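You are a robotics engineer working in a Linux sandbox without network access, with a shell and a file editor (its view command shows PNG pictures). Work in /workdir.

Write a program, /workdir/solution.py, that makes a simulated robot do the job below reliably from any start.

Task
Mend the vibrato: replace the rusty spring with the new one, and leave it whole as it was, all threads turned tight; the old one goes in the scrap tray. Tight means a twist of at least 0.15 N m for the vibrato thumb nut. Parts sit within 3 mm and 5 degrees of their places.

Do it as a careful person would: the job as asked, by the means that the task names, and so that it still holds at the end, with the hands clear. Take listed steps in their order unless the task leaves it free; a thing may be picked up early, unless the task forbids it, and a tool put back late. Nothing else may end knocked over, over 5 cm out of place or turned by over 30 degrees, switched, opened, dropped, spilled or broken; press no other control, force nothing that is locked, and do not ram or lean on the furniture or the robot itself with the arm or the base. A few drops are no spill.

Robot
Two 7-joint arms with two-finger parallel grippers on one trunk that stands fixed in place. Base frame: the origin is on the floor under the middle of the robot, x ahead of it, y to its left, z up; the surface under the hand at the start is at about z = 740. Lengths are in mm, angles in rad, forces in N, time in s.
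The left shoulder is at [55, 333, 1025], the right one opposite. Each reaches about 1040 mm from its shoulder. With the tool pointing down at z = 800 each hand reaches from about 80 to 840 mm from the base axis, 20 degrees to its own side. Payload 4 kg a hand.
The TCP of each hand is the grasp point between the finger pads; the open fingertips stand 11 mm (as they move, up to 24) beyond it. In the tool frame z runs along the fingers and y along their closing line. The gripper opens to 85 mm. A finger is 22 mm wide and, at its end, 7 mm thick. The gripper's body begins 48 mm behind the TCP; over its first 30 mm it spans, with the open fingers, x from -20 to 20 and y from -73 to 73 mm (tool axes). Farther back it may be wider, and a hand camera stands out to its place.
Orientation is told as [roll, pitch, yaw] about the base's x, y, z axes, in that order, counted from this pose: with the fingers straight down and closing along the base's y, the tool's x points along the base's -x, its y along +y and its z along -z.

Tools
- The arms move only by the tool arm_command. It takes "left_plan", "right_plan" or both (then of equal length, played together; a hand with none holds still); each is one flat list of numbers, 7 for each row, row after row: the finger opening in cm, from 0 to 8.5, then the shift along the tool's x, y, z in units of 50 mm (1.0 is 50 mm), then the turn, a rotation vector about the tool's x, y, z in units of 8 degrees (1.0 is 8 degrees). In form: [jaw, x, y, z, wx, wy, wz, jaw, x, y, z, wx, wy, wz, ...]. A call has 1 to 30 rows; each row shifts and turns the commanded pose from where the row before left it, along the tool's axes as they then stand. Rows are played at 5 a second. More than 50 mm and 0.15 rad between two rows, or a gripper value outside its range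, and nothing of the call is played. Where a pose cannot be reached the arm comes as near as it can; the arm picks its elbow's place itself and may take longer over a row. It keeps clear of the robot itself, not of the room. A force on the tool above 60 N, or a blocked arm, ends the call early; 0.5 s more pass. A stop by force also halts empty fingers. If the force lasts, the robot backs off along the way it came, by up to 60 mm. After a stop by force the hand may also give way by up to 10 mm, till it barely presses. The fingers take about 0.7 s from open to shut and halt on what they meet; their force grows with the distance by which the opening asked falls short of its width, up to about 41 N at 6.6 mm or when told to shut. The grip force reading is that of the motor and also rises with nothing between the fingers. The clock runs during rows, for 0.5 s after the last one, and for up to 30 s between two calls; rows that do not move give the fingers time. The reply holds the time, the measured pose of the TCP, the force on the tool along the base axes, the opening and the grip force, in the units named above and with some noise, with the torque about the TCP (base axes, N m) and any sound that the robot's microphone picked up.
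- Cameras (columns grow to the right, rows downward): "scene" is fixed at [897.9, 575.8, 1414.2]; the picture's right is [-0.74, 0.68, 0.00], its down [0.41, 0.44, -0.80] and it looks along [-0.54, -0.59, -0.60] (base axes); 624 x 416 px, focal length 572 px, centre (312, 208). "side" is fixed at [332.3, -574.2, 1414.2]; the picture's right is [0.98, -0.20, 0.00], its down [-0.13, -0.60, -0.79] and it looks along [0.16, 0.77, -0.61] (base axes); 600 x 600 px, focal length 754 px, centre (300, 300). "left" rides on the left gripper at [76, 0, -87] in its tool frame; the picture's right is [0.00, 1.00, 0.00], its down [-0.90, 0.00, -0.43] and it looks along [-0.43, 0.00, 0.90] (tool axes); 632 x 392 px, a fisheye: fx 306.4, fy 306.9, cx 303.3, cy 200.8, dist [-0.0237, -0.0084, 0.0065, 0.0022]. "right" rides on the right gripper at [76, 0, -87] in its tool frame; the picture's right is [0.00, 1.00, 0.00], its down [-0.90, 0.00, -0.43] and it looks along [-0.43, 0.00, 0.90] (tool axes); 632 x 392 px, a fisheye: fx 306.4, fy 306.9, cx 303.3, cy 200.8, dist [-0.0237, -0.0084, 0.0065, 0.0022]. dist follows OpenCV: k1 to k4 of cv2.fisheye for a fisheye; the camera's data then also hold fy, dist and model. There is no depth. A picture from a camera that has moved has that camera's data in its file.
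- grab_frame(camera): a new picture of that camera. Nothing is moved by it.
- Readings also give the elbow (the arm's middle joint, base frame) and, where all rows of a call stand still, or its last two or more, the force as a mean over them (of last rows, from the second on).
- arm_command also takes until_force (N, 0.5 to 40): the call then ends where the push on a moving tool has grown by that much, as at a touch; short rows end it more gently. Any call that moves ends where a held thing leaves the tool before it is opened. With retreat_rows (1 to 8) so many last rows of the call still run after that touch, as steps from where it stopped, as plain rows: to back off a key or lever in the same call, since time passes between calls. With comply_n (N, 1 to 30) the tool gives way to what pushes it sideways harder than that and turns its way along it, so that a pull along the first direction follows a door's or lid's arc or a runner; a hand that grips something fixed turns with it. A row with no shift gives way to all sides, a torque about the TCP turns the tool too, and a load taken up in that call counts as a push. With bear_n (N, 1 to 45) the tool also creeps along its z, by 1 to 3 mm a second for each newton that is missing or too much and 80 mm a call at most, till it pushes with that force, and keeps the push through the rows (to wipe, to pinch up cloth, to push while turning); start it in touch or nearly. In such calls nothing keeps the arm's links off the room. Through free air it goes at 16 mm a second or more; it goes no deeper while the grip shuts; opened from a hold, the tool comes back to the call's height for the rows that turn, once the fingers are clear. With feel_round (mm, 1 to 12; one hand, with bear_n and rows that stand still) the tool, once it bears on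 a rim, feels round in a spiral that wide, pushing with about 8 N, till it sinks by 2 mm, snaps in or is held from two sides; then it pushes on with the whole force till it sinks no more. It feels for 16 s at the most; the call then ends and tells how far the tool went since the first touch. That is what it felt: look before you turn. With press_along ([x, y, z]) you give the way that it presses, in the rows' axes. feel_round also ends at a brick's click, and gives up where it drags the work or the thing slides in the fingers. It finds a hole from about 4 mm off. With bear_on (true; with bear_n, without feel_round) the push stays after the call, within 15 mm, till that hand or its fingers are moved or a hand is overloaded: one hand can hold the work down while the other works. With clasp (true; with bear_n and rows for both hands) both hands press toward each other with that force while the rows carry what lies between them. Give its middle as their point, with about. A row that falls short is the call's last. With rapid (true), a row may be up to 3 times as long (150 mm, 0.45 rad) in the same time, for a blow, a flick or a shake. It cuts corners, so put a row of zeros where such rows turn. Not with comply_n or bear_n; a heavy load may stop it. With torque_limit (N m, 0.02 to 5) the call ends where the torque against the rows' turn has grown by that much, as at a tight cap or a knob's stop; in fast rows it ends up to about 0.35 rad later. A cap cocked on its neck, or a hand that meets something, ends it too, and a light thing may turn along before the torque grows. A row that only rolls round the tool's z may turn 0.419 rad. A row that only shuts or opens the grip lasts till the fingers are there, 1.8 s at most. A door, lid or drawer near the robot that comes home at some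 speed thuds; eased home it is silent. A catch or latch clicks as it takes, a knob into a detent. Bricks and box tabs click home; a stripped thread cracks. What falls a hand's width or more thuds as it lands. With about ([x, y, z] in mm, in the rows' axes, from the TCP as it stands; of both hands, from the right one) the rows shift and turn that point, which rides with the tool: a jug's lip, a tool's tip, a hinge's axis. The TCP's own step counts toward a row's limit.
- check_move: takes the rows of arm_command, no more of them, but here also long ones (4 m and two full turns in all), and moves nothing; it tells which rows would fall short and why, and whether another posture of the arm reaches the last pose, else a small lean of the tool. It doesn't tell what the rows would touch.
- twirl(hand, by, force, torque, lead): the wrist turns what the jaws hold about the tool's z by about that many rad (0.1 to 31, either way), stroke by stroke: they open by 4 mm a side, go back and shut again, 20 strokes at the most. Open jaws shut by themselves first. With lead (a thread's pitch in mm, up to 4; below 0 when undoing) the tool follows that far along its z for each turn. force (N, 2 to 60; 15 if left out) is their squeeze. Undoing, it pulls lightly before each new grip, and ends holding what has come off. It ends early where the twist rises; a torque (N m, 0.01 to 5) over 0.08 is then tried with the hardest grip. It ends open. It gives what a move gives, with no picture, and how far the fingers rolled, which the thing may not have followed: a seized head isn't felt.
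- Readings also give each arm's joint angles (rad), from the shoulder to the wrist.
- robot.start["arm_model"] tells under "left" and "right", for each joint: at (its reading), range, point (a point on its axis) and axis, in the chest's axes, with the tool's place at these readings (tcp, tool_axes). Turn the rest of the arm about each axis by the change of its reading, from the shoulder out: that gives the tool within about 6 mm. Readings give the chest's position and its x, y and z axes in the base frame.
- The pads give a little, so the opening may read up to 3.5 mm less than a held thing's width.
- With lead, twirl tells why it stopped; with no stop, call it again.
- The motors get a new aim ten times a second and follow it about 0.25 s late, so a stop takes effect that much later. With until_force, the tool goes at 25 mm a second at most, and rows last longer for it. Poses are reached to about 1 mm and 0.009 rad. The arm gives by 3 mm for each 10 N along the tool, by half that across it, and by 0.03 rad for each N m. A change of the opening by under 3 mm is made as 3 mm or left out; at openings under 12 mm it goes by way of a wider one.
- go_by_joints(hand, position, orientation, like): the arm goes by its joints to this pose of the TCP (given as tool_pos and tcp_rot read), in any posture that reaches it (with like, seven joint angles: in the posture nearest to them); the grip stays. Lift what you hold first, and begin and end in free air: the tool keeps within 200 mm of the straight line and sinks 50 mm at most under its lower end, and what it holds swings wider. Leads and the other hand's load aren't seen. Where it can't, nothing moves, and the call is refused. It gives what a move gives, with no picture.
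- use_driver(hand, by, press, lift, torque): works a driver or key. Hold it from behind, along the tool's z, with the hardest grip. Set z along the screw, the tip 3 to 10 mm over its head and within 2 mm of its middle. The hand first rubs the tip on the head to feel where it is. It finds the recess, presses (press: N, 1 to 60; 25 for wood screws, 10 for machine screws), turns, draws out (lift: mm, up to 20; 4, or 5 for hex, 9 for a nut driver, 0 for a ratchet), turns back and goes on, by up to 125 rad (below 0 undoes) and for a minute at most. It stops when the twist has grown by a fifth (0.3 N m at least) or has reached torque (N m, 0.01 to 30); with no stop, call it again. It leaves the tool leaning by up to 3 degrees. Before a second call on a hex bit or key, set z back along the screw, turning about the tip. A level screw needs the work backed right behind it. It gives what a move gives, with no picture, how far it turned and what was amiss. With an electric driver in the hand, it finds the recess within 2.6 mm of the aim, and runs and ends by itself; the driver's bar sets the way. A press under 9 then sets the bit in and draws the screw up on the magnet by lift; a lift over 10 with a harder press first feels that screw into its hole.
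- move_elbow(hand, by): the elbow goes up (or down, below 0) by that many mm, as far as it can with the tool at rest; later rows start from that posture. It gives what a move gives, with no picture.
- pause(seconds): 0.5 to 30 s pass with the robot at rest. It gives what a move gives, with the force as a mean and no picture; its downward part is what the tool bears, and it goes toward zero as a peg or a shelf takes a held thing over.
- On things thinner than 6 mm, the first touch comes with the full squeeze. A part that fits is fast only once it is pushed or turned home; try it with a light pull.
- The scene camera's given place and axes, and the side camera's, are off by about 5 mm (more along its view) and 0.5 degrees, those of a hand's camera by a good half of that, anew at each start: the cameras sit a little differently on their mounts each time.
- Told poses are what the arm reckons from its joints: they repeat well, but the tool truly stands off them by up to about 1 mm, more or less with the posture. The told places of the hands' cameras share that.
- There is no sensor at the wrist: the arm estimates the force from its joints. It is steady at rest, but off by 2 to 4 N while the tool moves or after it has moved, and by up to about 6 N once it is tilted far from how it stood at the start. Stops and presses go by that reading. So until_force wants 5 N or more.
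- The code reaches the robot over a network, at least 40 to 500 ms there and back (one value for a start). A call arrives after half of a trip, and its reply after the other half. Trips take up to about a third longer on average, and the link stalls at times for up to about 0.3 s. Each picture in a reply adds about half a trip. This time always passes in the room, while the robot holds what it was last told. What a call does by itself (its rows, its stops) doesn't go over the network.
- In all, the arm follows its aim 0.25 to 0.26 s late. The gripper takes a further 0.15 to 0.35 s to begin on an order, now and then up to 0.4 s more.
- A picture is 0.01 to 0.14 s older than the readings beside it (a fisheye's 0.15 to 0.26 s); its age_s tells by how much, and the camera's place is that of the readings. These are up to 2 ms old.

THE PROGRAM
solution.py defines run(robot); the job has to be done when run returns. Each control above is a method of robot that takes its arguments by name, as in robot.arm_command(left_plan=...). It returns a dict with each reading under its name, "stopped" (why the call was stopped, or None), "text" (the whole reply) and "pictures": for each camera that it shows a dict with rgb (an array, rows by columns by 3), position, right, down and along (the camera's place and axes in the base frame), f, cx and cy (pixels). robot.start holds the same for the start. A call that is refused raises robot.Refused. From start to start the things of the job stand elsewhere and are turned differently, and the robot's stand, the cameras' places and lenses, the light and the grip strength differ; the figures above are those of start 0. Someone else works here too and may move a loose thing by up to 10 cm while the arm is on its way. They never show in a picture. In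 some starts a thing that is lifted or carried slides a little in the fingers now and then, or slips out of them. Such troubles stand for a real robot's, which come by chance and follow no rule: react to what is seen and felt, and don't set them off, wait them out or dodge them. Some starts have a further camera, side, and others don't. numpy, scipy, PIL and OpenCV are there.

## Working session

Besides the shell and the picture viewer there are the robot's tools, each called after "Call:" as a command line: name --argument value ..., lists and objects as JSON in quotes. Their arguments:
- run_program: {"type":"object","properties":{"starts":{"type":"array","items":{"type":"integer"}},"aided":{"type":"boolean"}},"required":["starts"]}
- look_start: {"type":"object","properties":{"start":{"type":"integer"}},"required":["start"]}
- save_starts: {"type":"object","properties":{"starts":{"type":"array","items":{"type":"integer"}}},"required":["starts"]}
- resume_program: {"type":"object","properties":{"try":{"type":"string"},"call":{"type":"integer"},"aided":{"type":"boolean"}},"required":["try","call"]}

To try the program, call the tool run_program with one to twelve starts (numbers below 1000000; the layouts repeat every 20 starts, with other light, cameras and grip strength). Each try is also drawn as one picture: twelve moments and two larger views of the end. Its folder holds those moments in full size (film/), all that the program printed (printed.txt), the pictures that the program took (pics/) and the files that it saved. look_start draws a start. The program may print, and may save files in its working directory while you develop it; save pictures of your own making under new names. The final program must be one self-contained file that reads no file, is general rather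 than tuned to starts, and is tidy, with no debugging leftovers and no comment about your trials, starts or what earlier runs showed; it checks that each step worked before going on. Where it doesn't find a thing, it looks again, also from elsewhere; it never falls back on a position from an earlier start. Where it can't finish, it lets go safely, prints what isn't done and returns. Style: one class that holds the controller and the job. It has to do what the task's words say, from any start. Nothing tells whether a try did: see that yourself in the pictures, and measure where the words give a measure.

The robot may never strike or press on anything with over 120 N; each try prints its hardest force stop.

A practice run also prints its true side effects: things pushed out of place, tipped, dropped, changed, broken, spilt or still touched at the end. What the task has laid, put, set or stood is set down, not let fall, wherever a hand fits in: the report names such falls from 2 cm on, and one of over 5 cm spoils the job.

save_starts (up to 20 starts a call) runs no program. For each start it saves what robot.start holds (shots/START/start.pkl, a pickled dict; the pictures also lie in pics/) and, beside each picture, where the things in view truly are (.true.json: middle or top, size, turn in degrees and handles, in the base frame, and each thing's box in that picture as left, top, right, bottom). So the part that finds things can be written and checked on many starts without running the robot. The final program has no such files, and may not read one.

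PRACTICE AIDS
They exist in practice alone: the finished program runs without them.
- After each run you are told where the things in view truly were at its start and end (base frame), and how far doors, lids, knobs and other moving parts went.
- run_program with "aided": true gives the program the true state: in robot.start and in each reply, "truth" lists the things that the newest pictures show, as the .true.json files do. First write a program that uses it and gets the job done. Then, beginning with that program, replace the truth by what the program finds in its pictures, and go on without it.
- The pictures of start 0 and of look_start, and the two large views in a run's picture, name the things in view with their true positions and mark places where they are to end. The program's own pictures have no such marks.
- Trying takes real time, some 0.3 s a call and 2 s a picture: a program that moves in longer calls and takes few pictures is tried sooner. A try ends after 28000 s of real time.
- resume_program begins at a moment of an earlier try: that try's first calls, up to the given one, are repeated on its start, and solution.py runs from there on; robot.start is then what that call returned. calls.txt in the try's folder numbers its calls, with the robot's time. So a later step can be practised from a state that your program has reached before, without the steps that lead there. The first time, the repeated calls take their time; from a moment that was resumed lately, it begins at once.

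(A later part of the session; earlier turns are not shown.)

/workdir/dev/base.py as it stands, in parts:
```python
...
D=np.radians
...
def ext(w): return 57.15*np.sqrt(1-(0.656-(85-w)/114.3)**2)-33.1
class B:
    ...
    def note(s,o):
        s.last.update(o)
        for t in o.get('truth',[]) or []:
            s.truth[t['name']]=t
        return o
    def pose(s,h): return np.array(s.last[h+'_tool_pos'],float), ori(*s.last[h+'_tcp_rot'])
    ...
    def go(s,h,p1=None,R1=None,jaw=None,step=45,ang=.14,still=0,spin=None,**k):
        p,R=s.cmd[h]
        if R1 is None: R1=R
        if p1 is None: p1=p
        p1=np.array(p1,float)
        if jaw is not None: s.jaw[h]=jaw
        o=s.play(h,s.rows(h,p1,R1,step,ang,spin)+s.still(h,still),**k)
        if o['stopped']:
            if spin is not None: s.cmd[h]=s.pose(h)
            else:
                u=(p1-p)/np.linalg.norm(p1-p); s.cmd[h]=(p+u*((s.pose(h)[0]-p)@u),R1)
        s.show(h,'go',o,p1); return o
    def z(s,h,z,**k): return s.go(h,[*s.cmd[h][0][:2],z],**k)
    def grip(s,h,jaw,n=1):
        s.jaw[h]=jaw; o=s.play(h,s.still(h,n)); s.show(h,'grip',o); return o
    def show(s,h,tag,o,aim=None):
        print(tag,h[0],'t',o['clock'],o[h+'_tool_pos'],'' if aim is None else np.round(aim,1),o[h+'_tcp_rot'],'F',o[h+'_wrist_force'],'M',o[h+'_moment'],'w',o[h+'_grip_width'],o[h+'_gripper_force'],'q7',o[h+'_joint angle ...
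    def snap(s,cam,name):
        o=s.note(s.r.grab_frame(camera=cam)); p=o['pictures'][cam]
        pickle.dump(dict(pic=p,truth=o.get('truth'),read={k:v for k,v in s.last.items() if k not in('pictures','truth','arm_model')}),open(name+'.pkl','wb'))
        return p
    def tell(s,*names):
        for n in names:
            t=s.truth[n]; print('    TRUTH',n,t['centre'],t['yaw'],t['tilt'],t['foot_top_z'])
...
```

View /tmp/a.png

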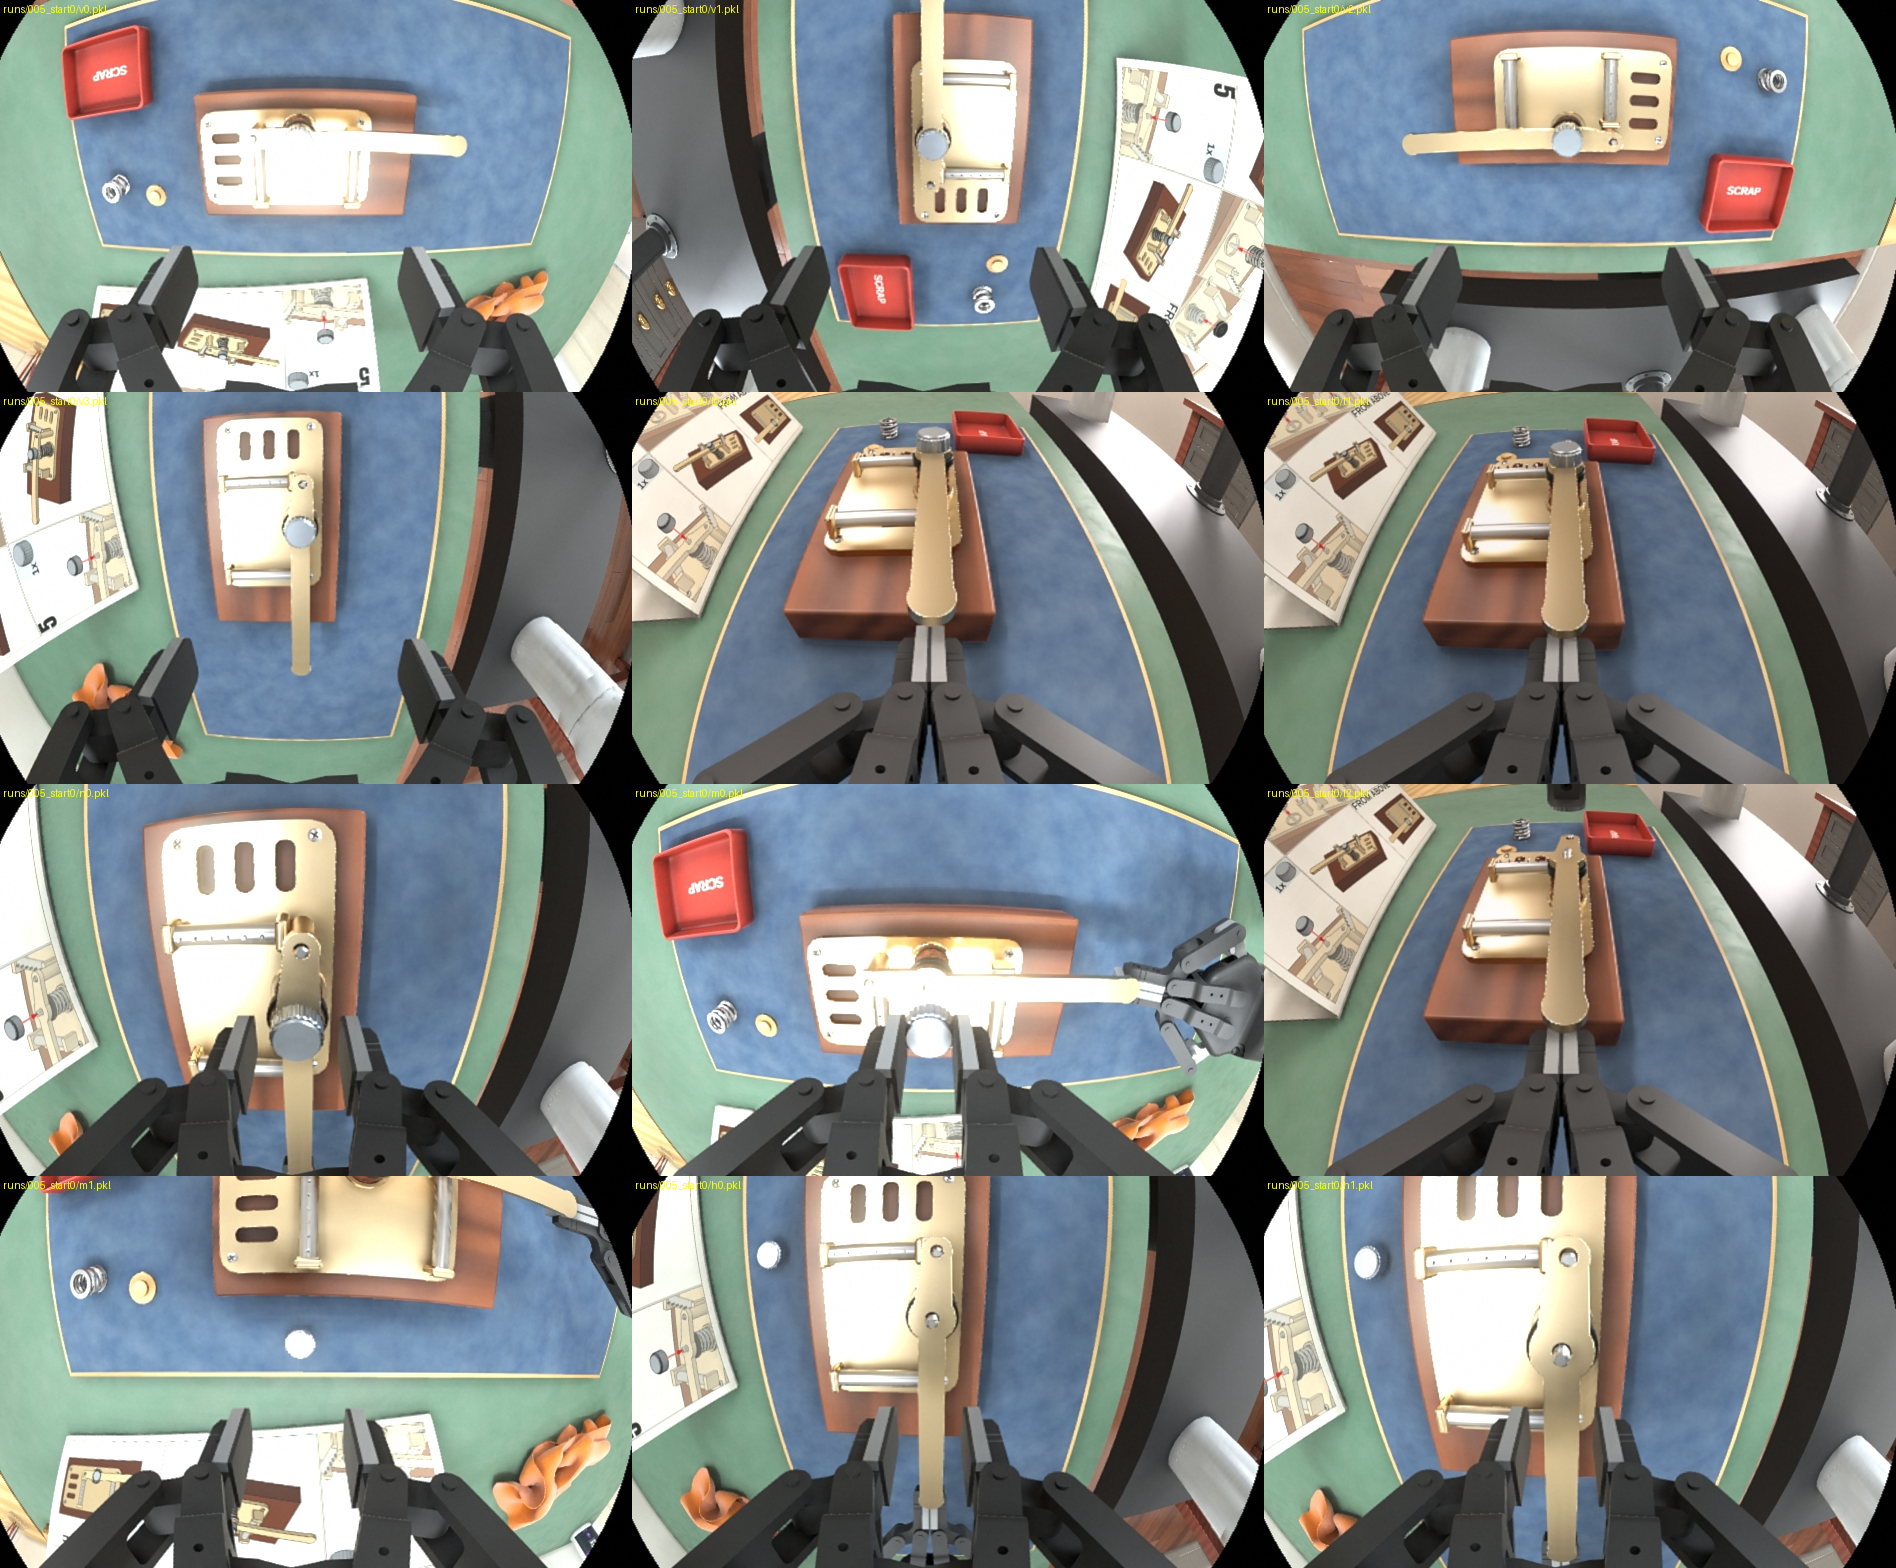

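View /tmp/b.png

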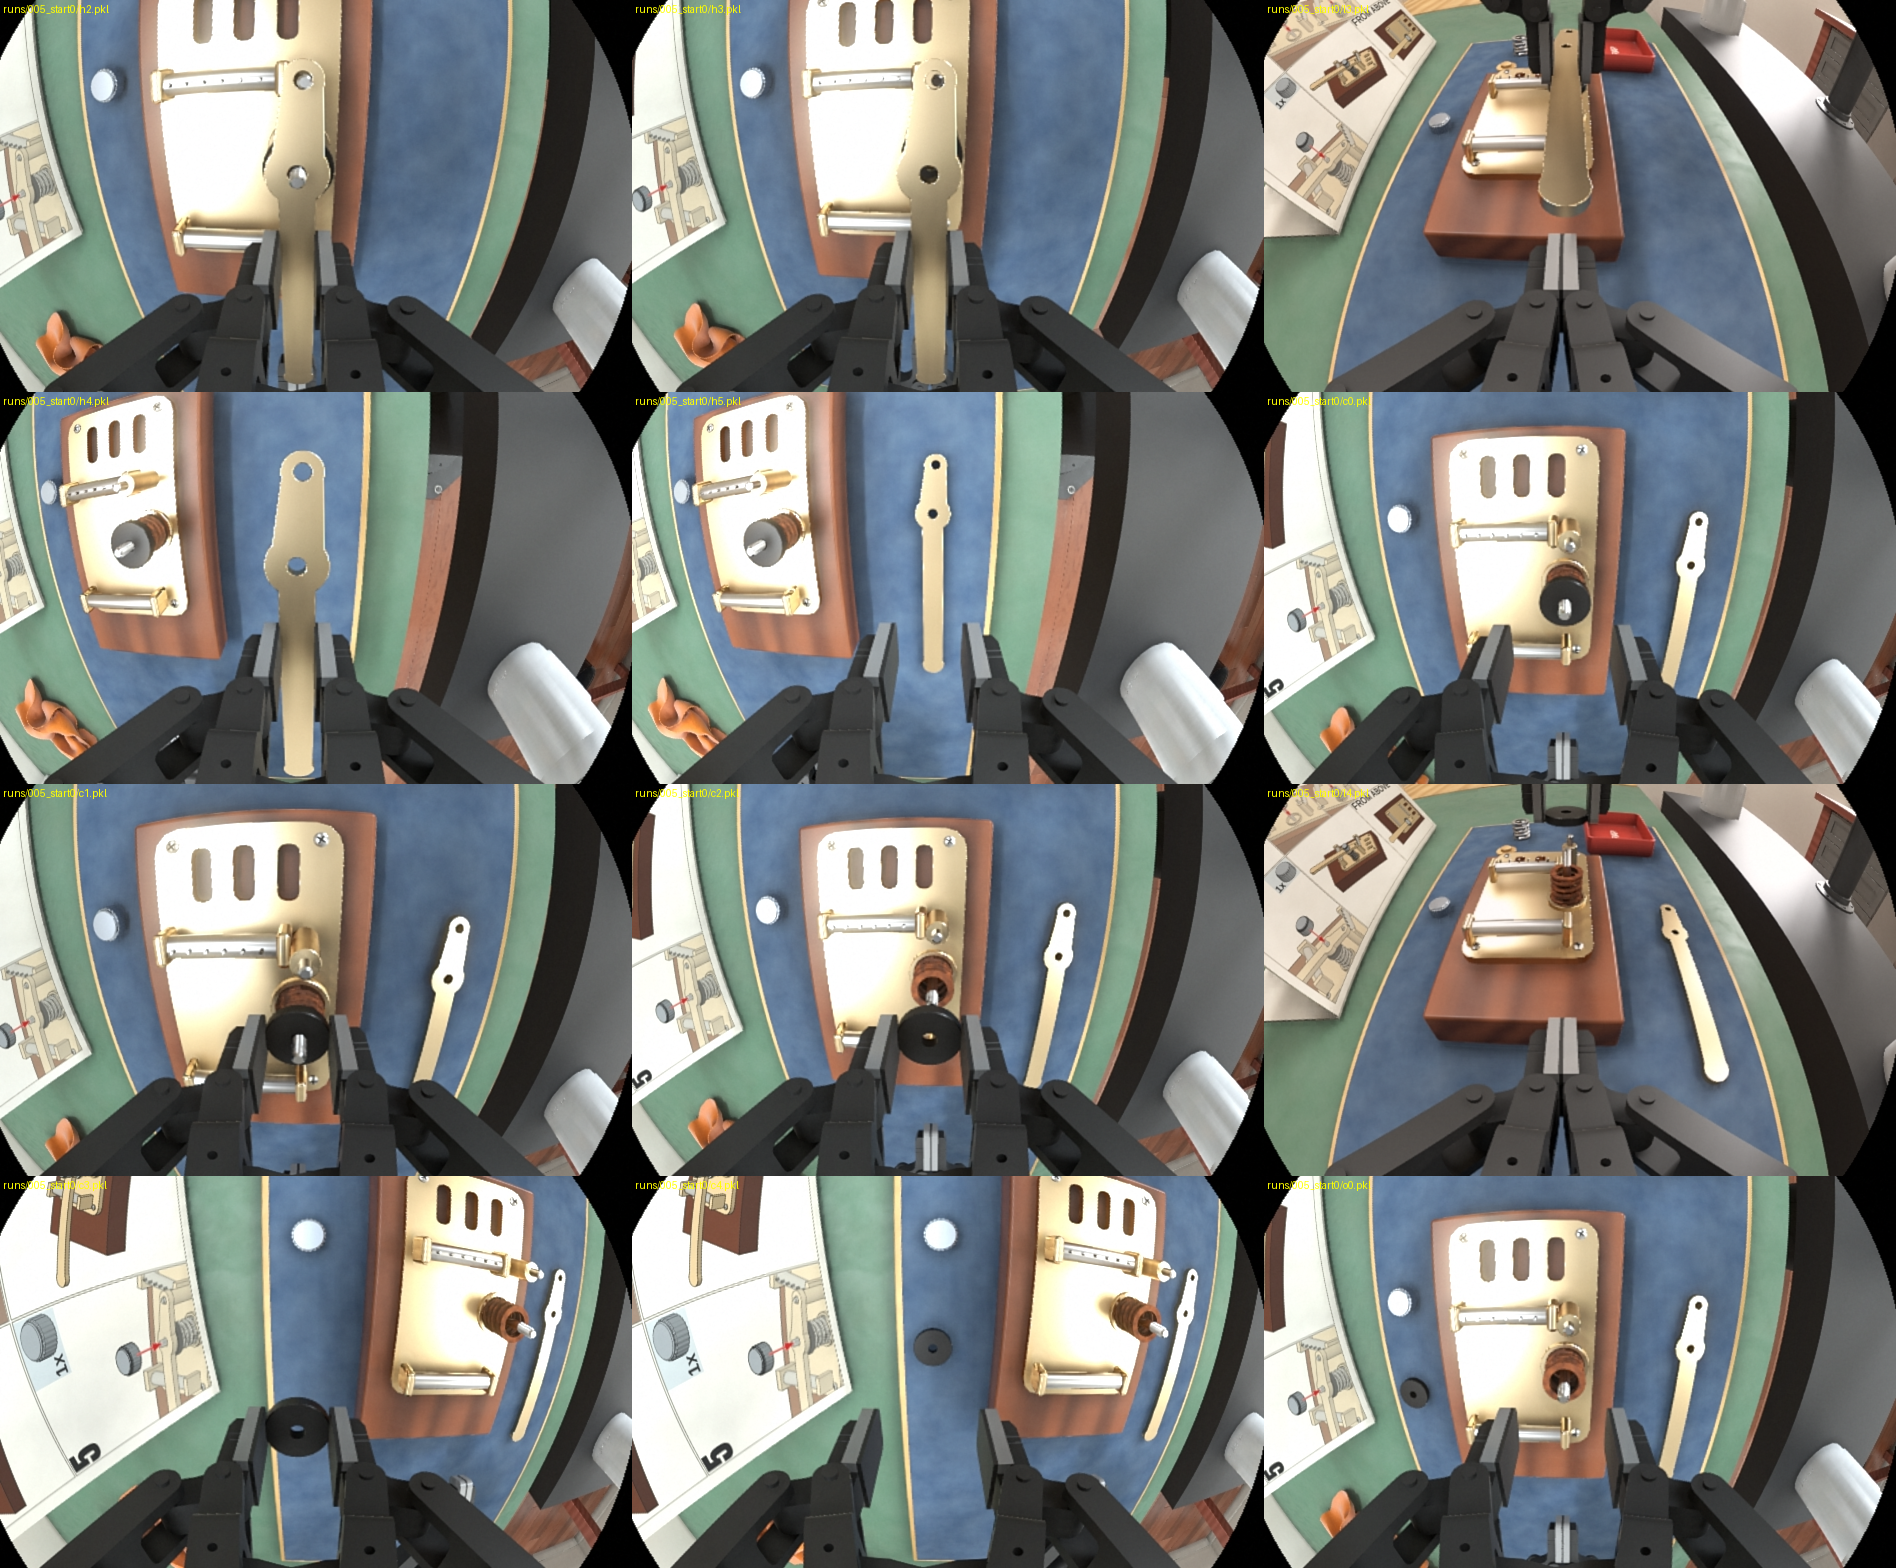

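View /tmp/c.png

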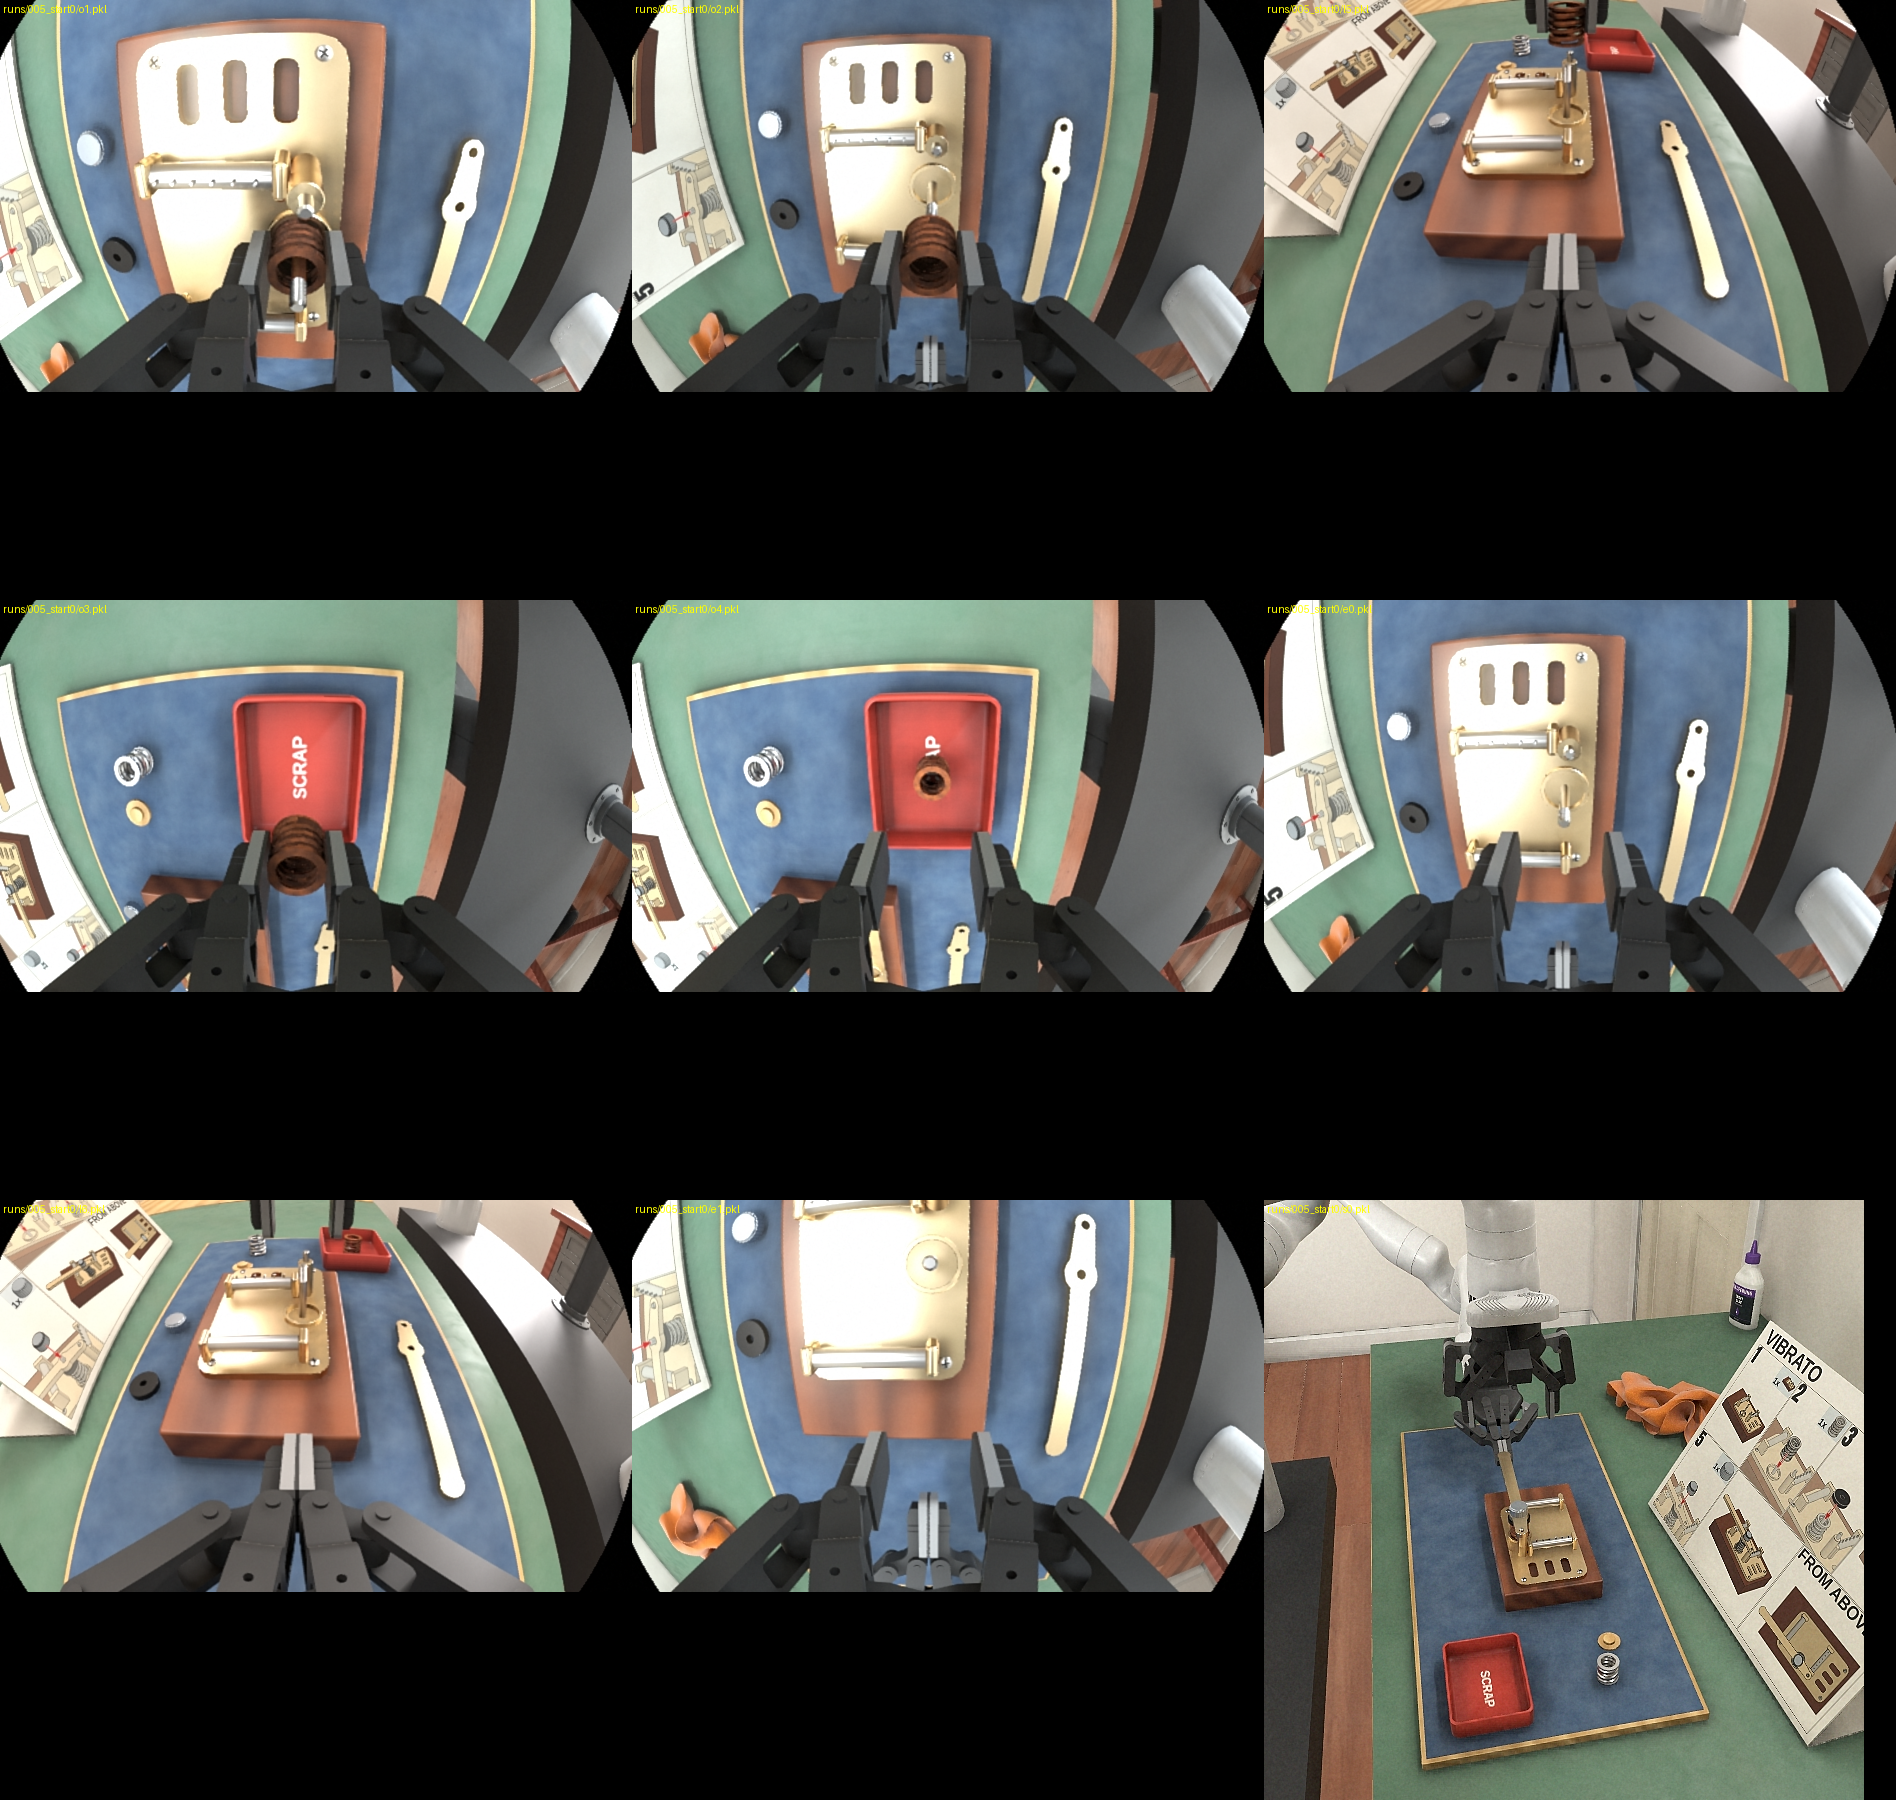

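```bash
cd /workdir; tail -3 runs/005_start0/calls.txt; cat > dev/e5.py <<'E'
def run(robot):
    b=B(robot); T=b.truth; h='right'
    b.snap('side','s0'); b.snap('scene','s1')
    S=np.array([419.2,155.7,0]); P=lambda x,y,z:S+[x,y,z]
    b.jaw['left']=0; b.z('left',815)
    sp=np.array(T['spring']['centre'])
    b.go(h,[sp[0],sp[1]+40,860],jaw=40,still=1); b.snap(h,'p0')
    b.go(h,[sp[0],sp[1],830],still=1); b.snap(h,'p1'); b.z(h,762+ext(24),still=1); b.grip(h,16); b.snap(h,'p2')
    b.z(h,885,still=1); b.snap(h,'p3'); b.go(h,P(0,0,872),still=1); b.snap(h,'p4'); b.tell('spring')
    b.z(h,832,step=5); b.z(h,815,step=1.5,until_force=5); b.snap(h,'p5'); b.tell('spring'); b.grip(h,36); b.z(h,880,still=1); b.snap(h,'p6'); b.tell('spring','spring vibrato')
    c=np.array(T['spring cap']['centre'])
    b.go(h,[c[0],c[1]+40,860],jaw=42,still=1); b.snap(h,'q0'); b.go(h,[c[0],c[1],810],still=1); b.snap(h,'q1'); b.z(h,754+ext(28),still=1); b.grip(h,20); b.snap(h,'q2')
    b.z(h,880,still=1); b.snap(h,'q3'); b.go(h,P(0,0,863),still=1); b.snap(h,'q4'); b.tell('spring cap')
    b.z(h,834,step=1.5,until_force=6); b.snap(h,'q5'); b.tell('spring cap'); b.grip(h,42); b.z(h,880,still=1); b.snap(h,'q6'); b.tell('spring cap','spring vibrato')
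    c=np.array(T['vibrato handle']['centre'])
    b.go(h,[c[0],c[1]-13,880],jaw=28); b.z(h,754+ext(14),still=1); b.grip(h,0); b.snap(h,'r2')
    b.z(h,880,still=1); b.snap(h,'r3'); b.go(h,P(0,35,863),still=1); b.snap(h,'r4'); b.tell('vibrato handle')
    b.z(h,840,step=1.5,until_force=6); b.snap(h,'r5'); b.tell('vibrato handle'); b.grip(h,28); b.z(h,880,still=1); b.snap(h,'r6'); b.tell('vibrato handle','spring vibrato')
    c=np.array(T['vibrato thumb nut']['centre'])
    b.go(h,[c[0],c[1],880],jaw=36); b.z(h,754.5+ext(22),still=1); b.grip(h,15); b.snap(h,'t2')
    b.z(h,880,still=1); b.snap(h,'t3'); b.go(h,P(0,0,880),spin=D(270)); b.z(h,866,still=1); b.snap(h,'t4'); b.tell('vibrato thumb nut')
    b.z(h,850,step=1,until_force=5); b.snap(h,'t5'); b.tell('vibrato thumb nut')
    z=b.cmd[h][0][2]-1.0
    for i in range(3):
        a=D(270); z-=a/2/np.pi
        b.go(h,P(0,0,z),spin=-a); b.snap(h,f'u{i}'); b.tell('vibrato thumb nut')
        b.z(h,z+3,still=2); b.z(h,z+.5)
        b.grip(h,32); b.go(h,spin=a); b.grip(h,16)
    o=b.note(robot.twirl(hand=h,by=31,force=20,lead=1.0,torque=0.25)); b.show(h,'twirl',o); print(o['text'][-400:])
    b.snap(h,'w0'); b.tell('vibrato thumb nut','vibrato handle','spring vibrato')
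E
cat dev/base.py dev/e5.py > solution.py
```

```text
135 227.7 s arm_command
136 227.9 s grab_frame
137 228.8 s arm_command
```

Call:
resume_program --try "005_start0" --call 137 --aided true

```text
start 0: the program ran to its end; ended at 354 s after 84 calls; force stops 0; side effects: none; picture: runs/006_start0/film.png
truly, at the start (base frame, mm): spring middle [482.0, -58.0, 766.0], turned 78.0 degrees; spring cap middle [420.0, 155.0, 818.0], turned -90.0 degrees; vibrato handle middle [420.0, 203.0, 824.0], turned -90.0 degrees; vibrato thumb nut middle [420.0, 155.0, 833.0], turned -90.0 degrees; rusty spring middle [420.0, 155.0, 802.0], turned -90.0 degrees; scrap tray top [351.0, -50.0, 757.0], turned -90.0 degrees; vibrato leaflet middle [735.0, 41.0, 873.0], turned -84.0 degrees; red scrap dish middle [351.0, -50.0, 766.0], turned -90.0 degrees; spring vibrato middle [446.0, 160.0, 793.0], turned -90.0 degrees; vibrato work board middle [426.0, 185.0, 750.0], turned -90.0 degrees
truly, at the end (base frame, mm): spring middle [420.0, 156.0, 802.0], turned 77.0 degrees; spring cap middle [550.0, 197.0, 756.0], turned -91.0 degrees; vibrato handle middle [324.0, 203.0, 756.0], turned -90.0 degrees; vibrato thumb nut middle [544.0, 117.0, 759.0], turned 157.0 degrees; rusty spring middle [351.0, -49.0, 770.0], turned -91.0 degrees; scrap tray top [351.0, -50.0, 757.0], turned -90.0 degrees; spring vibrato middle [445.0, 161.0, 793.0], turned -91.0 degrees; vibrato work board middle [426.0, 185.0, 750.0], turned -90.0 degrees; red scrap dish middle [351.0, -50.0, 766.0], turned -90.0 degrees; vibrato leaflet middle [735.0, 41.0, 873.0], turned -84.0 degrees; flannel middle [715.0, 483.0, 760.0], its own corners [[710.0, 586.0, 741.0],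 [649.0, 476.0, 742.0], [720.0, 359.0, 754.0], [785.0, 580.0, 741.0]], 30% lying open
q7 -1.916  []
    TRUTH vibrato thumb nut [544.0, 117.0, 759.0] 157.0 0 [753.0, 765.0]
go r t 328.7 [395.1, 140.3, 856.0] [419.2 155.7 850.5] [-0.009, -0.004, 1.572] F [0.5, -0.5, -0.1] M [0.01, 0.0, 0.08] w 15.6 0.1 q7 -1.916  []
go r t 329.6 [395.2, 140.4, 853.0] [419.2 155.7 848. ] [-0.009, -0.004, 1.572] F [-1.0, 0.1, -0.3] M [-0.07, -0.24, 0.24] w 15.6 0.1 q7 -1.915  []
grip r t 330.9 [395.2, 140.4, 852.9]  [-0.009, -0.004, 1.572] F [-1.0, -0.1, -0.5] M [-0.04, -0.24, 0.24] w 32.3 0.1 q7 -1.915  []
go r t 335.6 [394.8, 140.1, 852.7] [419.2 155.7 848. ] [0.007, -0.004, 0.003] F [0.5, 1.0, 0.0] M [-0.26, 0.18, 0.13] w 32.3 0.0 q7 1.625  []
grip r t 337.0 [395.4, 140.1, 853.2]  [0.007, -0.004, 0.002] F [0.1, 0.5, -0.5] M [-0.17, 0.07, 0.12] w 15.6 0.1 q7 1.627  []
go r t 341.7 [394.6, 140.7, 852.2] [419.2 155.7 846.8] [-0.003, -0.003, 1.572] F [-0.5, 0.0, -0.9] M [-0.03, -0.17, 0.2] w 15.6 0.1 q7 -1.951  []
    TRUTH vibrato thumb nut [544.0, 117.0, 759.0] 157.0 0 [753.0, 765.0]
go r t 343.2 [394.9, 140.5, 855.1] [419.2 155.7 849.8] [-0.003, -0.004, 1.576] F [-0.2, 0.4, -0.2] M [-0.04, -0.2, 0.13] w 15.6 0.1 q7 -1.953  []
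go r t 344.1 [394.7, 140.6, 852.5] [419.2 155.7 847.2] [-0.002, -0.004, 1.576] F [0.0, 0.3, -0.3] M [-0.01, -0.13, 0.15] w 15.6 0.0 q7 -1.951  []
grip r t 345.4 [394.6, 140.6, 852.3]  [-0.002, -0.004, 1.576] F [-0.2, 0.5, -0.4] M [-0.03, -0.15, 0.15] w 32.3 0.1 q7 -1.951  []
go r t 350.0 [395.2, 140.5, 852.8] [419.2 155.7 847.2] [0.007, -0.002, 0.002] F [-0.2, 0.9, 0.1] M [-0.08, -0.14, 0.19] w 32.3 0.1 q7 1.588  []
grip r t 351.5 [394.9, 140.6, 852.6]  [0.007, -0.002, 0.0] F [-0.2, 0.9, 0.4] M [-0.1, -0.15, 0.18] w 15.6 0.1 q7 1.588  []
twirl r t 354.0 [394.9, 140.6, 852.6]  [0.007, -0.002, 0.0] F [-0.2, 0.7, 0.3] M [-0.07, -0.15, 0.18] w 0.0 32.7 q7 1.588 the jaws are shut, and hold nothing [('fingers rolled', 0.0), ('strokes', 0)]
ght_mean force: [-0.27, 0.93, 0.34]
right_moment: [-0.07, -0.15, 0.18]
right_grip_width: 0.0
right_gripper_force: 32.7
right_joint angles: [0.473, 1.087, -1.129, 1.26, 0.963, 1.346, 1.588]
right_elbow: [393.0, -168.9, 1226.1]
chest position: [0.1, 0.1, 1025.0]
chest axes: [[1.0, 0.0, 0.0], [0.0, 1.0, 0.0], [0.0, 0.0, 1.0]]
fingers rolled: 0.0
strokes: 0
stopped: the jaws are shut, and hold nothing
    TRUTH vibrato thumb nut [544.0, 117.0, 759.0] 157.0 0 [753.0, 765.0]
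    TRUTH vibrato handle [324.0, 203.0, 756.0] -90.0 0 [753.0, 759.0]
    TRUTH spring vibrato [445.0, 161.0, 793.0] -91.0 0 [753.0, 834.0]
```

```bash
cd /workdir; d=$(ls -d runs/* | tail -1); echo $d; cut -c1-300 $d/printed.txt | sed 's/, /,/g; s/(right hand).*was asked//'
```

```text
runs/006_start0
go l t 230.4 [420.1,305.8,815.0] [420.4 305.8 815. ] [-0.002,1.133,1.567] F [2.1,0.5,-0.8] M [0.05,0.16,-0.21] w 0.0 32.5 q7 1.805  []
go r t 232.5 [481.9,-18.3,860.3] [482. -18. 860.] [-0.002,-0.002,1.574] F [-0.1,0.1,0.2] M [-0.3,-0.09,0.11] w 39.5 0.2 q7 -2.105  []
go r t 234.0 [482.0,-57.2,829.7] [482. -58. 830.] [0.0,0.0,1.574] F [0.2,1.2,-0.5] M [-0.23,-0.03,0.18] w 39.5 0.0 q7 -2.032  []
go r t 235.4 [482.8,-57.4,785.8] [482.  -58.  785.6] [0.0,0.0,1.574] F [-0.2,-0.6,-0.1] M [-0.21,-0.16,0.05] w 39.5 0.1 q7 -2.016  []
grip r t 237.3 [482.8,-57.5,785.9]  [0.0,0.0,1.574] F [-0.9,-0.3,-0.5] M [-0.31,-0.23,-0.03] w 23.2 40.1 q7 -2.016  []
go r t 239.1 [482.5,-57.2,885.1] [482. -58. 885.] [0.0,0.0,1.574] F [-0.6,-0.2,-0.6] M [0.14,-0.14,0.08] w 23.2 40.0 q7 -2.051  []
go r t 241.5 [418.9,156.7,872.4] [419.2 155.7 872. ] [0.0,0.0,1.574] F [0.6,0.9,-0.7] M [-0.13,0.01,0.09] w 23.2 40.1 q7 -2.416  []
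    TRUTH spring [419.0,156.0,853.0] 77.0 0 [840.0,866.0]
go r t 244.1 [419.5,156.7,832.5] [419.2 155.7 832. ] [0.0,0.0,1.574] F [0.5,0.8,-0.5] M [-0.31,0.0,0.2] w 23.2 40.6 q7 -2.409  []
go r t 246.9 [419.1,156.3,821.7] [419.2 155.7 815. ] [0.0,0.002,1.574] F [-0.5,0.0,1.2] M [-0.2,-0.02,0.13] w 23.2 40.5 q7 -2.407 stopped in row 11 ; the []
    TRUTH spring [419.0,156.0,802.0] 77.0 0 [789.0,815.0]
grip r t 248.5 [419.1,156.3,821.7]  [0.0,0.002,1.574] F [-0.3,0.0,0.5] M [-0.19,-0.01,0.13] w 36.5 0.0 q7 -2.407  []
go r t 249.8 [419.5,156.1,880.6] [419.2 155.7 880. ] [-0.002,0.0,1.574] F [-0.5,0.7,0.4] M [-0.15,-0.09,0.02] w 36.5 0.0 q7 -2.412  []
    TRUTH spring [419.0,156.0,802.0] 77.0 0 [789.0,815.0]
    TRUTH spring vibrato [445.0,161.0,793.0] -91.0 0 [753.0,834.0]
go r t 252.5 [525.2,221.1,863.2] [550. 237. 860.] [-0.005,0.0,1.574] F [-0.3,0.2,0.1] M [-0.13,0.01,0.3] w 42.6 0.0 q7 -2.433  []
go r t 254.6 [524.7,181.0,813.3] [550. 197. 810.] [-0.005,-0.002,1.574] F [-0.5,-0.3,-0.1] M [-0.08,-0.23,0.31] w 42.6 0.1 q7 -2.334  []
go r t 256.0 [524.5,182.4,803.6] [550.  197.  777.3] [0.009,-0.005,1.576] F [-7.9,-7.9,30.7] M [-0.35,0.79,0.35] w 44.8 8.0 q7 -2.325  []
grip r t 257.3 [520.1,183.6,806.3]  [0.014,-0.007,1.578] F [-14.7,-11.4,36.0] M [-0.31,0.79,0.23] w 22.0 8.8 q7 -2.327  []
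go r t 259.2 [525.2,181.3,883.4] [550. 197. 880.] [-0.005,-0.004,1.571] F [0.1,1.6,-0.2] M [-0.44,0.0,0.28] w 20.1 0.1 q7 -2.346  []
go r t 261.3 [394.1,139.7,865.4] [419.2 155.7 863. ] [-0.005,-0.004,1.571] F [0.4,-0.8,-0.6] M [0.02,0.16,0.15] w 20.1 0.0 q7 -2.41  []
    TRUTH spring cap [550.0,197.0,756.0] -91.0 0 [753.0,759.0]
go r t 266.3 [394.8,139.8,838.6] [419.2 155.7 834. ] [-0.005,-0.004,1.571] F [0.1,0.1,2.1] M [-0.31,-0.11,0.19] w 20.1 0.0 q7 -2.402  []
    TRUTH spring cap [550.0,197.0,756.0] -91.0 0 [753.0,759.0]
grip r t 267.9 [394.7,139.7,837.6]  [-0.005,-0.004,1.571] F [0.4,1.4,0.5] M [-0.41,-0.05,0.18] w 42.2 0.0 q7 -2.402  []
go r t 269.2 [394.3,140.0,884.0] [419.2 155.7 880. ] [-0.007,-0.005,1.571] F [-0.1,0.9,0.2] M [-0.22,0.08,-0.03] w 42.2 0.0 q7 -2.41  []
    TRUTH spring cap [550.0,197.0,756.0] -91.0 0 [753.0,759.0]
    TRUTH spring vibrato [445.0,161.0,793.0] -91.0 0 [753.0,834.0]
go r t 270.7 [299.1,174.0,883.8] [324. 190. 880.] [-0.008,-0.002,1.569] F [-0.2,0.8,-0.3] M [-0.27,0.01,0.11] w 28.1 0.1 q7 -2.585  []
go r t 272.2 [299.3,174.9,782.4] [324. 190. 778.] [-0.007,-0.004,1.57] F [-1.5,0.6,0.4] M [-0.28,-0.37,0.2] w 28.1 0.5 q7 -2.571  []
grip r t 273.6 [299.2,174.8,782.3]  [-0.007,-0.004,1.57] F [-0.6,0.6,0.7] M [-0.34,-0.14,0.13] w 0.0 33.5 q7 -2.571  []
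go r t 275.3 [299.1,174.1,884.4] [324. 190. 880.] [-0.009,-0.005,1.571] F [-0.3,-0.2,-0.5] M [0.01,-0.09,-0.07] w 0.0 32.9 q7 -2.588  []
go r t 277.1 [395.0,175.1,867.8] [419.2 190.7 863. ] [-0.003,-0.004,1.572] F [-0.3,0.2,0.6] M [-0.05,-0.13,0.15] w 0.0 32.8 q7 -2.447  []
    TRUTH vibrato handle [324.0,203.0,756.0] -90.0 0 [753.0,759.0]
go r t 281.3 [394.6,175.4,844.7] [419.2 190.7 840. ] [-0.003,-0.004,1.572] F [-1.0,-0.3,-0.5] M [-0.11,-0.07,0.25] w 0.0 32.7 q7 -2.442  []
    TRUTH vibrato handle [324.0,203.0,756.0] -90.0 0 [753.0,759.0]
grip r t 283.1 [394.7,175.3,844.7]  [-0.003,-0.004,1.572] F [-1.0,-0.2,-0.4] M [-0.13,-0.08,0.26] w 28.1 0.0 q7 -2.443  []
go r t 284.9 [394.5,175.3,883.8] [419.2 190.7 880. ] [-0.003,-0.002,1.572] F [-0.1,0.2,0.4] M [-0.2,-0.06,0.05] w 28.1 0.1 q7 -2.449  []
    TRUTH vibrato handle [324.0,203.0,756.0] -90.0 0 [753.0,759.0]
    TRUTH spring vibrato [445.0,161.0,793.0] -91.0 0 [753.0,834.0]
go r t 287.5 [519.0,101.0,885.7] [544. 116. 880.] [-0.003,-0.004,1.572] F [-0.6,-0.3,0.1] M [-0.22,-0.06,0.03] w 36.1 0.1 q7 -2.224  []
go r t 289.0 [519.7,103.0,805.2] [544.  116.  778.2] [0.007,-0.005,1.574] F [-6.7,-6.1,31.4] M [-0.59,0.56,0.15] w 37.6 5.9 q7 -2.218  []
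grip r t 290.6 [513.9,104.6,806.5]  [0.016,-0.005,1.58] F [-15.9,-8.7,37.5] M [-0.71,0.78,0.22] w 16.7 9.2 q7 -2.217  []
go r t 293.2 [519.4,100.6,884.0] [544. 116. 880.] [-0.004,-0.005,1.574] F [-0.2,0.7,0.7] M [-0.18,0.03,0.09] w 14.4 0.1 q7 -2.227  []
go r t 302.4 [395.3,140.3,884.6] [419.2 155.7 880. ] [0.005,-0.005,0.002] F [-0.2,0.7,-0.5] M [-0.17,-0.14,0.05] w 14.4 0.1 q7 1.733  []
go r t 303.6 [394.9,140.2,870.6] [419.2 155.7 866. ] [0.005,-0.003,-0.002] F [0.3,-0.4,0.7] M [-0.01,0.06,0.14] w 14.4 0.1 q7 1.721  []
    TRUTH vibrato thumb nut [544.0,117.0,759.0] 157.0 0 [753.0,765.0]
go r t 307.7 [394.5,139.6,854.6] [419.2 155.7 850. ] [0.005,-0.003,-0.002] F [-0.7,0.3,-0.3] M [-0.07,0.02,0.14] w 14.4 0.1 q7 1.709  []
    TRUTH vibrato thumb nut [544.0,117.0,759.0] 157.0 0 [753.0,765.0]
go r t 312.6 [394.7,140.3,853.2] [419.2 155.7 848.2] [-0.005,-0.002,1.569] F [-0.4,0.2,0.1] M [-0.2,-0.09,0.18] w 14.4 0.0 q7 -1.984  []
    TRUTH vibrato thumb nut [544.0,117.0,759.0] 157.0 0 [753.0,765.0]
go r t 314.2 [394.5,140.1,856.3] [419.2 155.7 851.2] [-0.003,0.0,1.574] F [-0.4,1.0,-0.5] M [-0.29,-0.16,0.06] w 14.4 0.4 q7 -1.983  []
go r t 315.1 [394.7,140.4,853.5] [419.2 155.7 848.8] [-0.003,0.0,1.574] F [-0.3,-0.4,-1.1] M [-0.11,-0.13,0.07] w 14.4 0.1 q7 -1.981  []
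grip r t 316.4 [394.8,140.4,853.6]  [-0.003,0.0,1.574] F [-0.1,-0.4,-1.0] M [-0.11,-0.11,0.08] w 32.3 0.0 q7 -1.981  []
go r t 321.1 [395.7,140.4,853.9] [419.2 155.7 848.8] [0.004,-0.007,0.002] F [-0.7,0.1,0.0] M [-0.12,-0.11,0.07] w 32.3 0.0 q7 1.587  []
grip r t 322.4 [395.4,140.5,853.9]  [0.004,-0.007,0.002] F [-0.4,0.3,-0.1] M [-0.15,-0.08,0.08] w 15.6 0.0 q7 1.585  []
go r t 327.1 [395.3,140.2,852.8] [419.2 155.7 847.5] [-0.009,-0.004,1.571] F [0.9,-0.2,0.2] M [-0.08,0.1,0.15] w 15.6 0.0 q7 -1.916  []
    TRUTH vibrato thumb nut [544.0,117.0,759.0] 157.0 0 [753.0,765.0]
go r t 328.7 [395.1,140.3,856.0] [419.2 155.7 850.5] [-0.009,-0.004,1.572] F [0.5,-0.5,-0.1] M [0.01,0.0,0.08] w 15.6 0.1 q7 -1.916  []
go r t 329.6 [395.2,140.4,853.0] [419.2 155.7 848. ] [-0.009,-0.004,1.572] F [-1.0,0.1,-0.3] M [-0.07,-0.24,0.24] w 15.6 0.1 q7 -1.915  []
grip r t 330.9 [395.2,140.4,852.9]  [-0.009,-0.004,1.572] F [-1.0,-0.1,-0.5] M [-0.04,-0.24,0.24] w 32.3 0.1 q7 -1.915  []
go r t 335.6 [394.8,140.1,852.7] [419.2 155.7 848. ] [0.007,-0.004,0.003] F [0.5,1.0,0.0] M [-0.26,0.18,0.13] w 32.3 0.0 q7 1.625  []
grip r t 337.0 [395.4,140.1,853.2]  [0.007,-0.004,0.002] F [0.1,0.5,-0.5] M [-0.17,0.07,0.12] w 15.6 0.1 q7 1.627  []
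go r t 341.7 [394.6,140.7,852.2] [419.2 155.7 846.8] [-0.003,-0.003,1.572] F [-0.5,0.0,-0.9] M [-0.03,-0.17,0.2] w 15.6 0.1 q7 -1.951  []
    TRUTH vibrato thumb nut [544.0,117.0,759.0] 157.0 0 [753.0,765.0]
go r t 343.2 [394.9,140.5,855.1] [419.2 155.7 849.8] [-0.003,-0.004,1.576] F [-0.2,0.4,-0.2] M [-0.04,-0.2,0.13] w 15.6 0.1 q7 -1.953  []
go r t 344.1 [394.7,140.6,852.5] [419.2 155.7 847.2] [-0.002,-0.004,1.576] F [0.0,0.3,-0.3] M [-0.01,-0.13,0.15] w 15.6 0.0 q7 -1.951  []
grip r t 345.4 [394.6,140.6,852.3]  [-0.002,-0.004,1.576] F [-0.2,0.5,-0.4] M [-0.03,-0.15,0.15] w 32.3 0.1 q7 -1.951  []
go r t 350.0 [395.2,140.5,852.8] [419.2 155.7 847.2] [0.007,-0.002,0.002] F [-0.2,0.9,0.1] M [-0.08,-0.14,0.19] w 32.3 0.1 q7 1.588  []
grip r t 351.5 [394.9,140.6,852.6]  [0.007,-0.002,0.0] F [-0.2,0.9,0.4] M [-0.1,-0.15,0.18] w 15.6 0.1 q7 1.588  []
twirl r t 354.0 [394.9,140.6,852.6]  [0.007,-0.002,0.0] F [-0.2,0.7,0.3] M [-0.07,-0.15,0.18] w 0.0 32.7 q7 1.588 the jaws are shut,and hold nothing [('fingers rolled',0.0),('strokes',0)]
ght_mean force: [-0.27,0.93,0.34]
right_moment: [-0.07,-0.15,0.18]
right_grip_width: 0.0
right_gripper_force: 32.7
right_joint angles: [0.473,1.087,-1.129,1.26,0.963,1.346,1.588]
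right_elbow: [393.0,-168.9,1226.1]
chest position: [0.1,0.1,1025.0]
chest axes: [[1.0,0.0,0.0],[0.0,1.0,0.0],[0.0,0.0,1.0]]
fingers rolled: 0.0
strokes: 0
stopped: the jaws are shut,and hold nothing
    TRUTH vibrato thumb nut [544.0,117.0,759.0] 157.0 0 [753.0,765.0]
    TRUTH vibrato handle [324.0,203.0,756.0] -90.0 0 [753.0,759.0]
    TRUTH spring vibrato [445.0,161.0,793.0] -91.0 0 [753.0,834.0]
```

```bash
cd /workdir; python3 - <<'E'
s=open('dev/base.py').read()
s=s.replace("""        s.show(h,'go',o,p1); return o""","""        else:
            e=s.pose(h)[0]-s.cmd[h][0]
            if np.linalg.norm(e)>4: print('SHORT',e,o['text'][-400:]); s.cmd[h]=(s.pose(h)[0],s.cmd[h][1])
            elif np.linalg.norm(o[h+'_wrist_force'])<2.5: s.cmd[h]=(s.cmd[h][0]+np.sign(e)*np.maximum(abs(e)-.5,0),s.cmd[h][1])
        s.show(h,'go',o,p1); return o""")
open('dev/base.py','w').write(s)
s=open('dev/e5.py').read()
s=s.replace("b.go(h,[c[0],c[1]+40,860],jaw=42,still=1); b.snap(h,'q0'); b.go(h,[c[0],c[1],810],still=1)","b.go(h,[c[0],c[1],870],jaw=42,still=1); b.snap(h,'q0'); b.go(h,[c[0],c[1],810],still=1)")
open('dev/e5.py','w').write(s)
E
cat dev/base.py dev/e5.py > solution.py
```

```text
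(no output)
```

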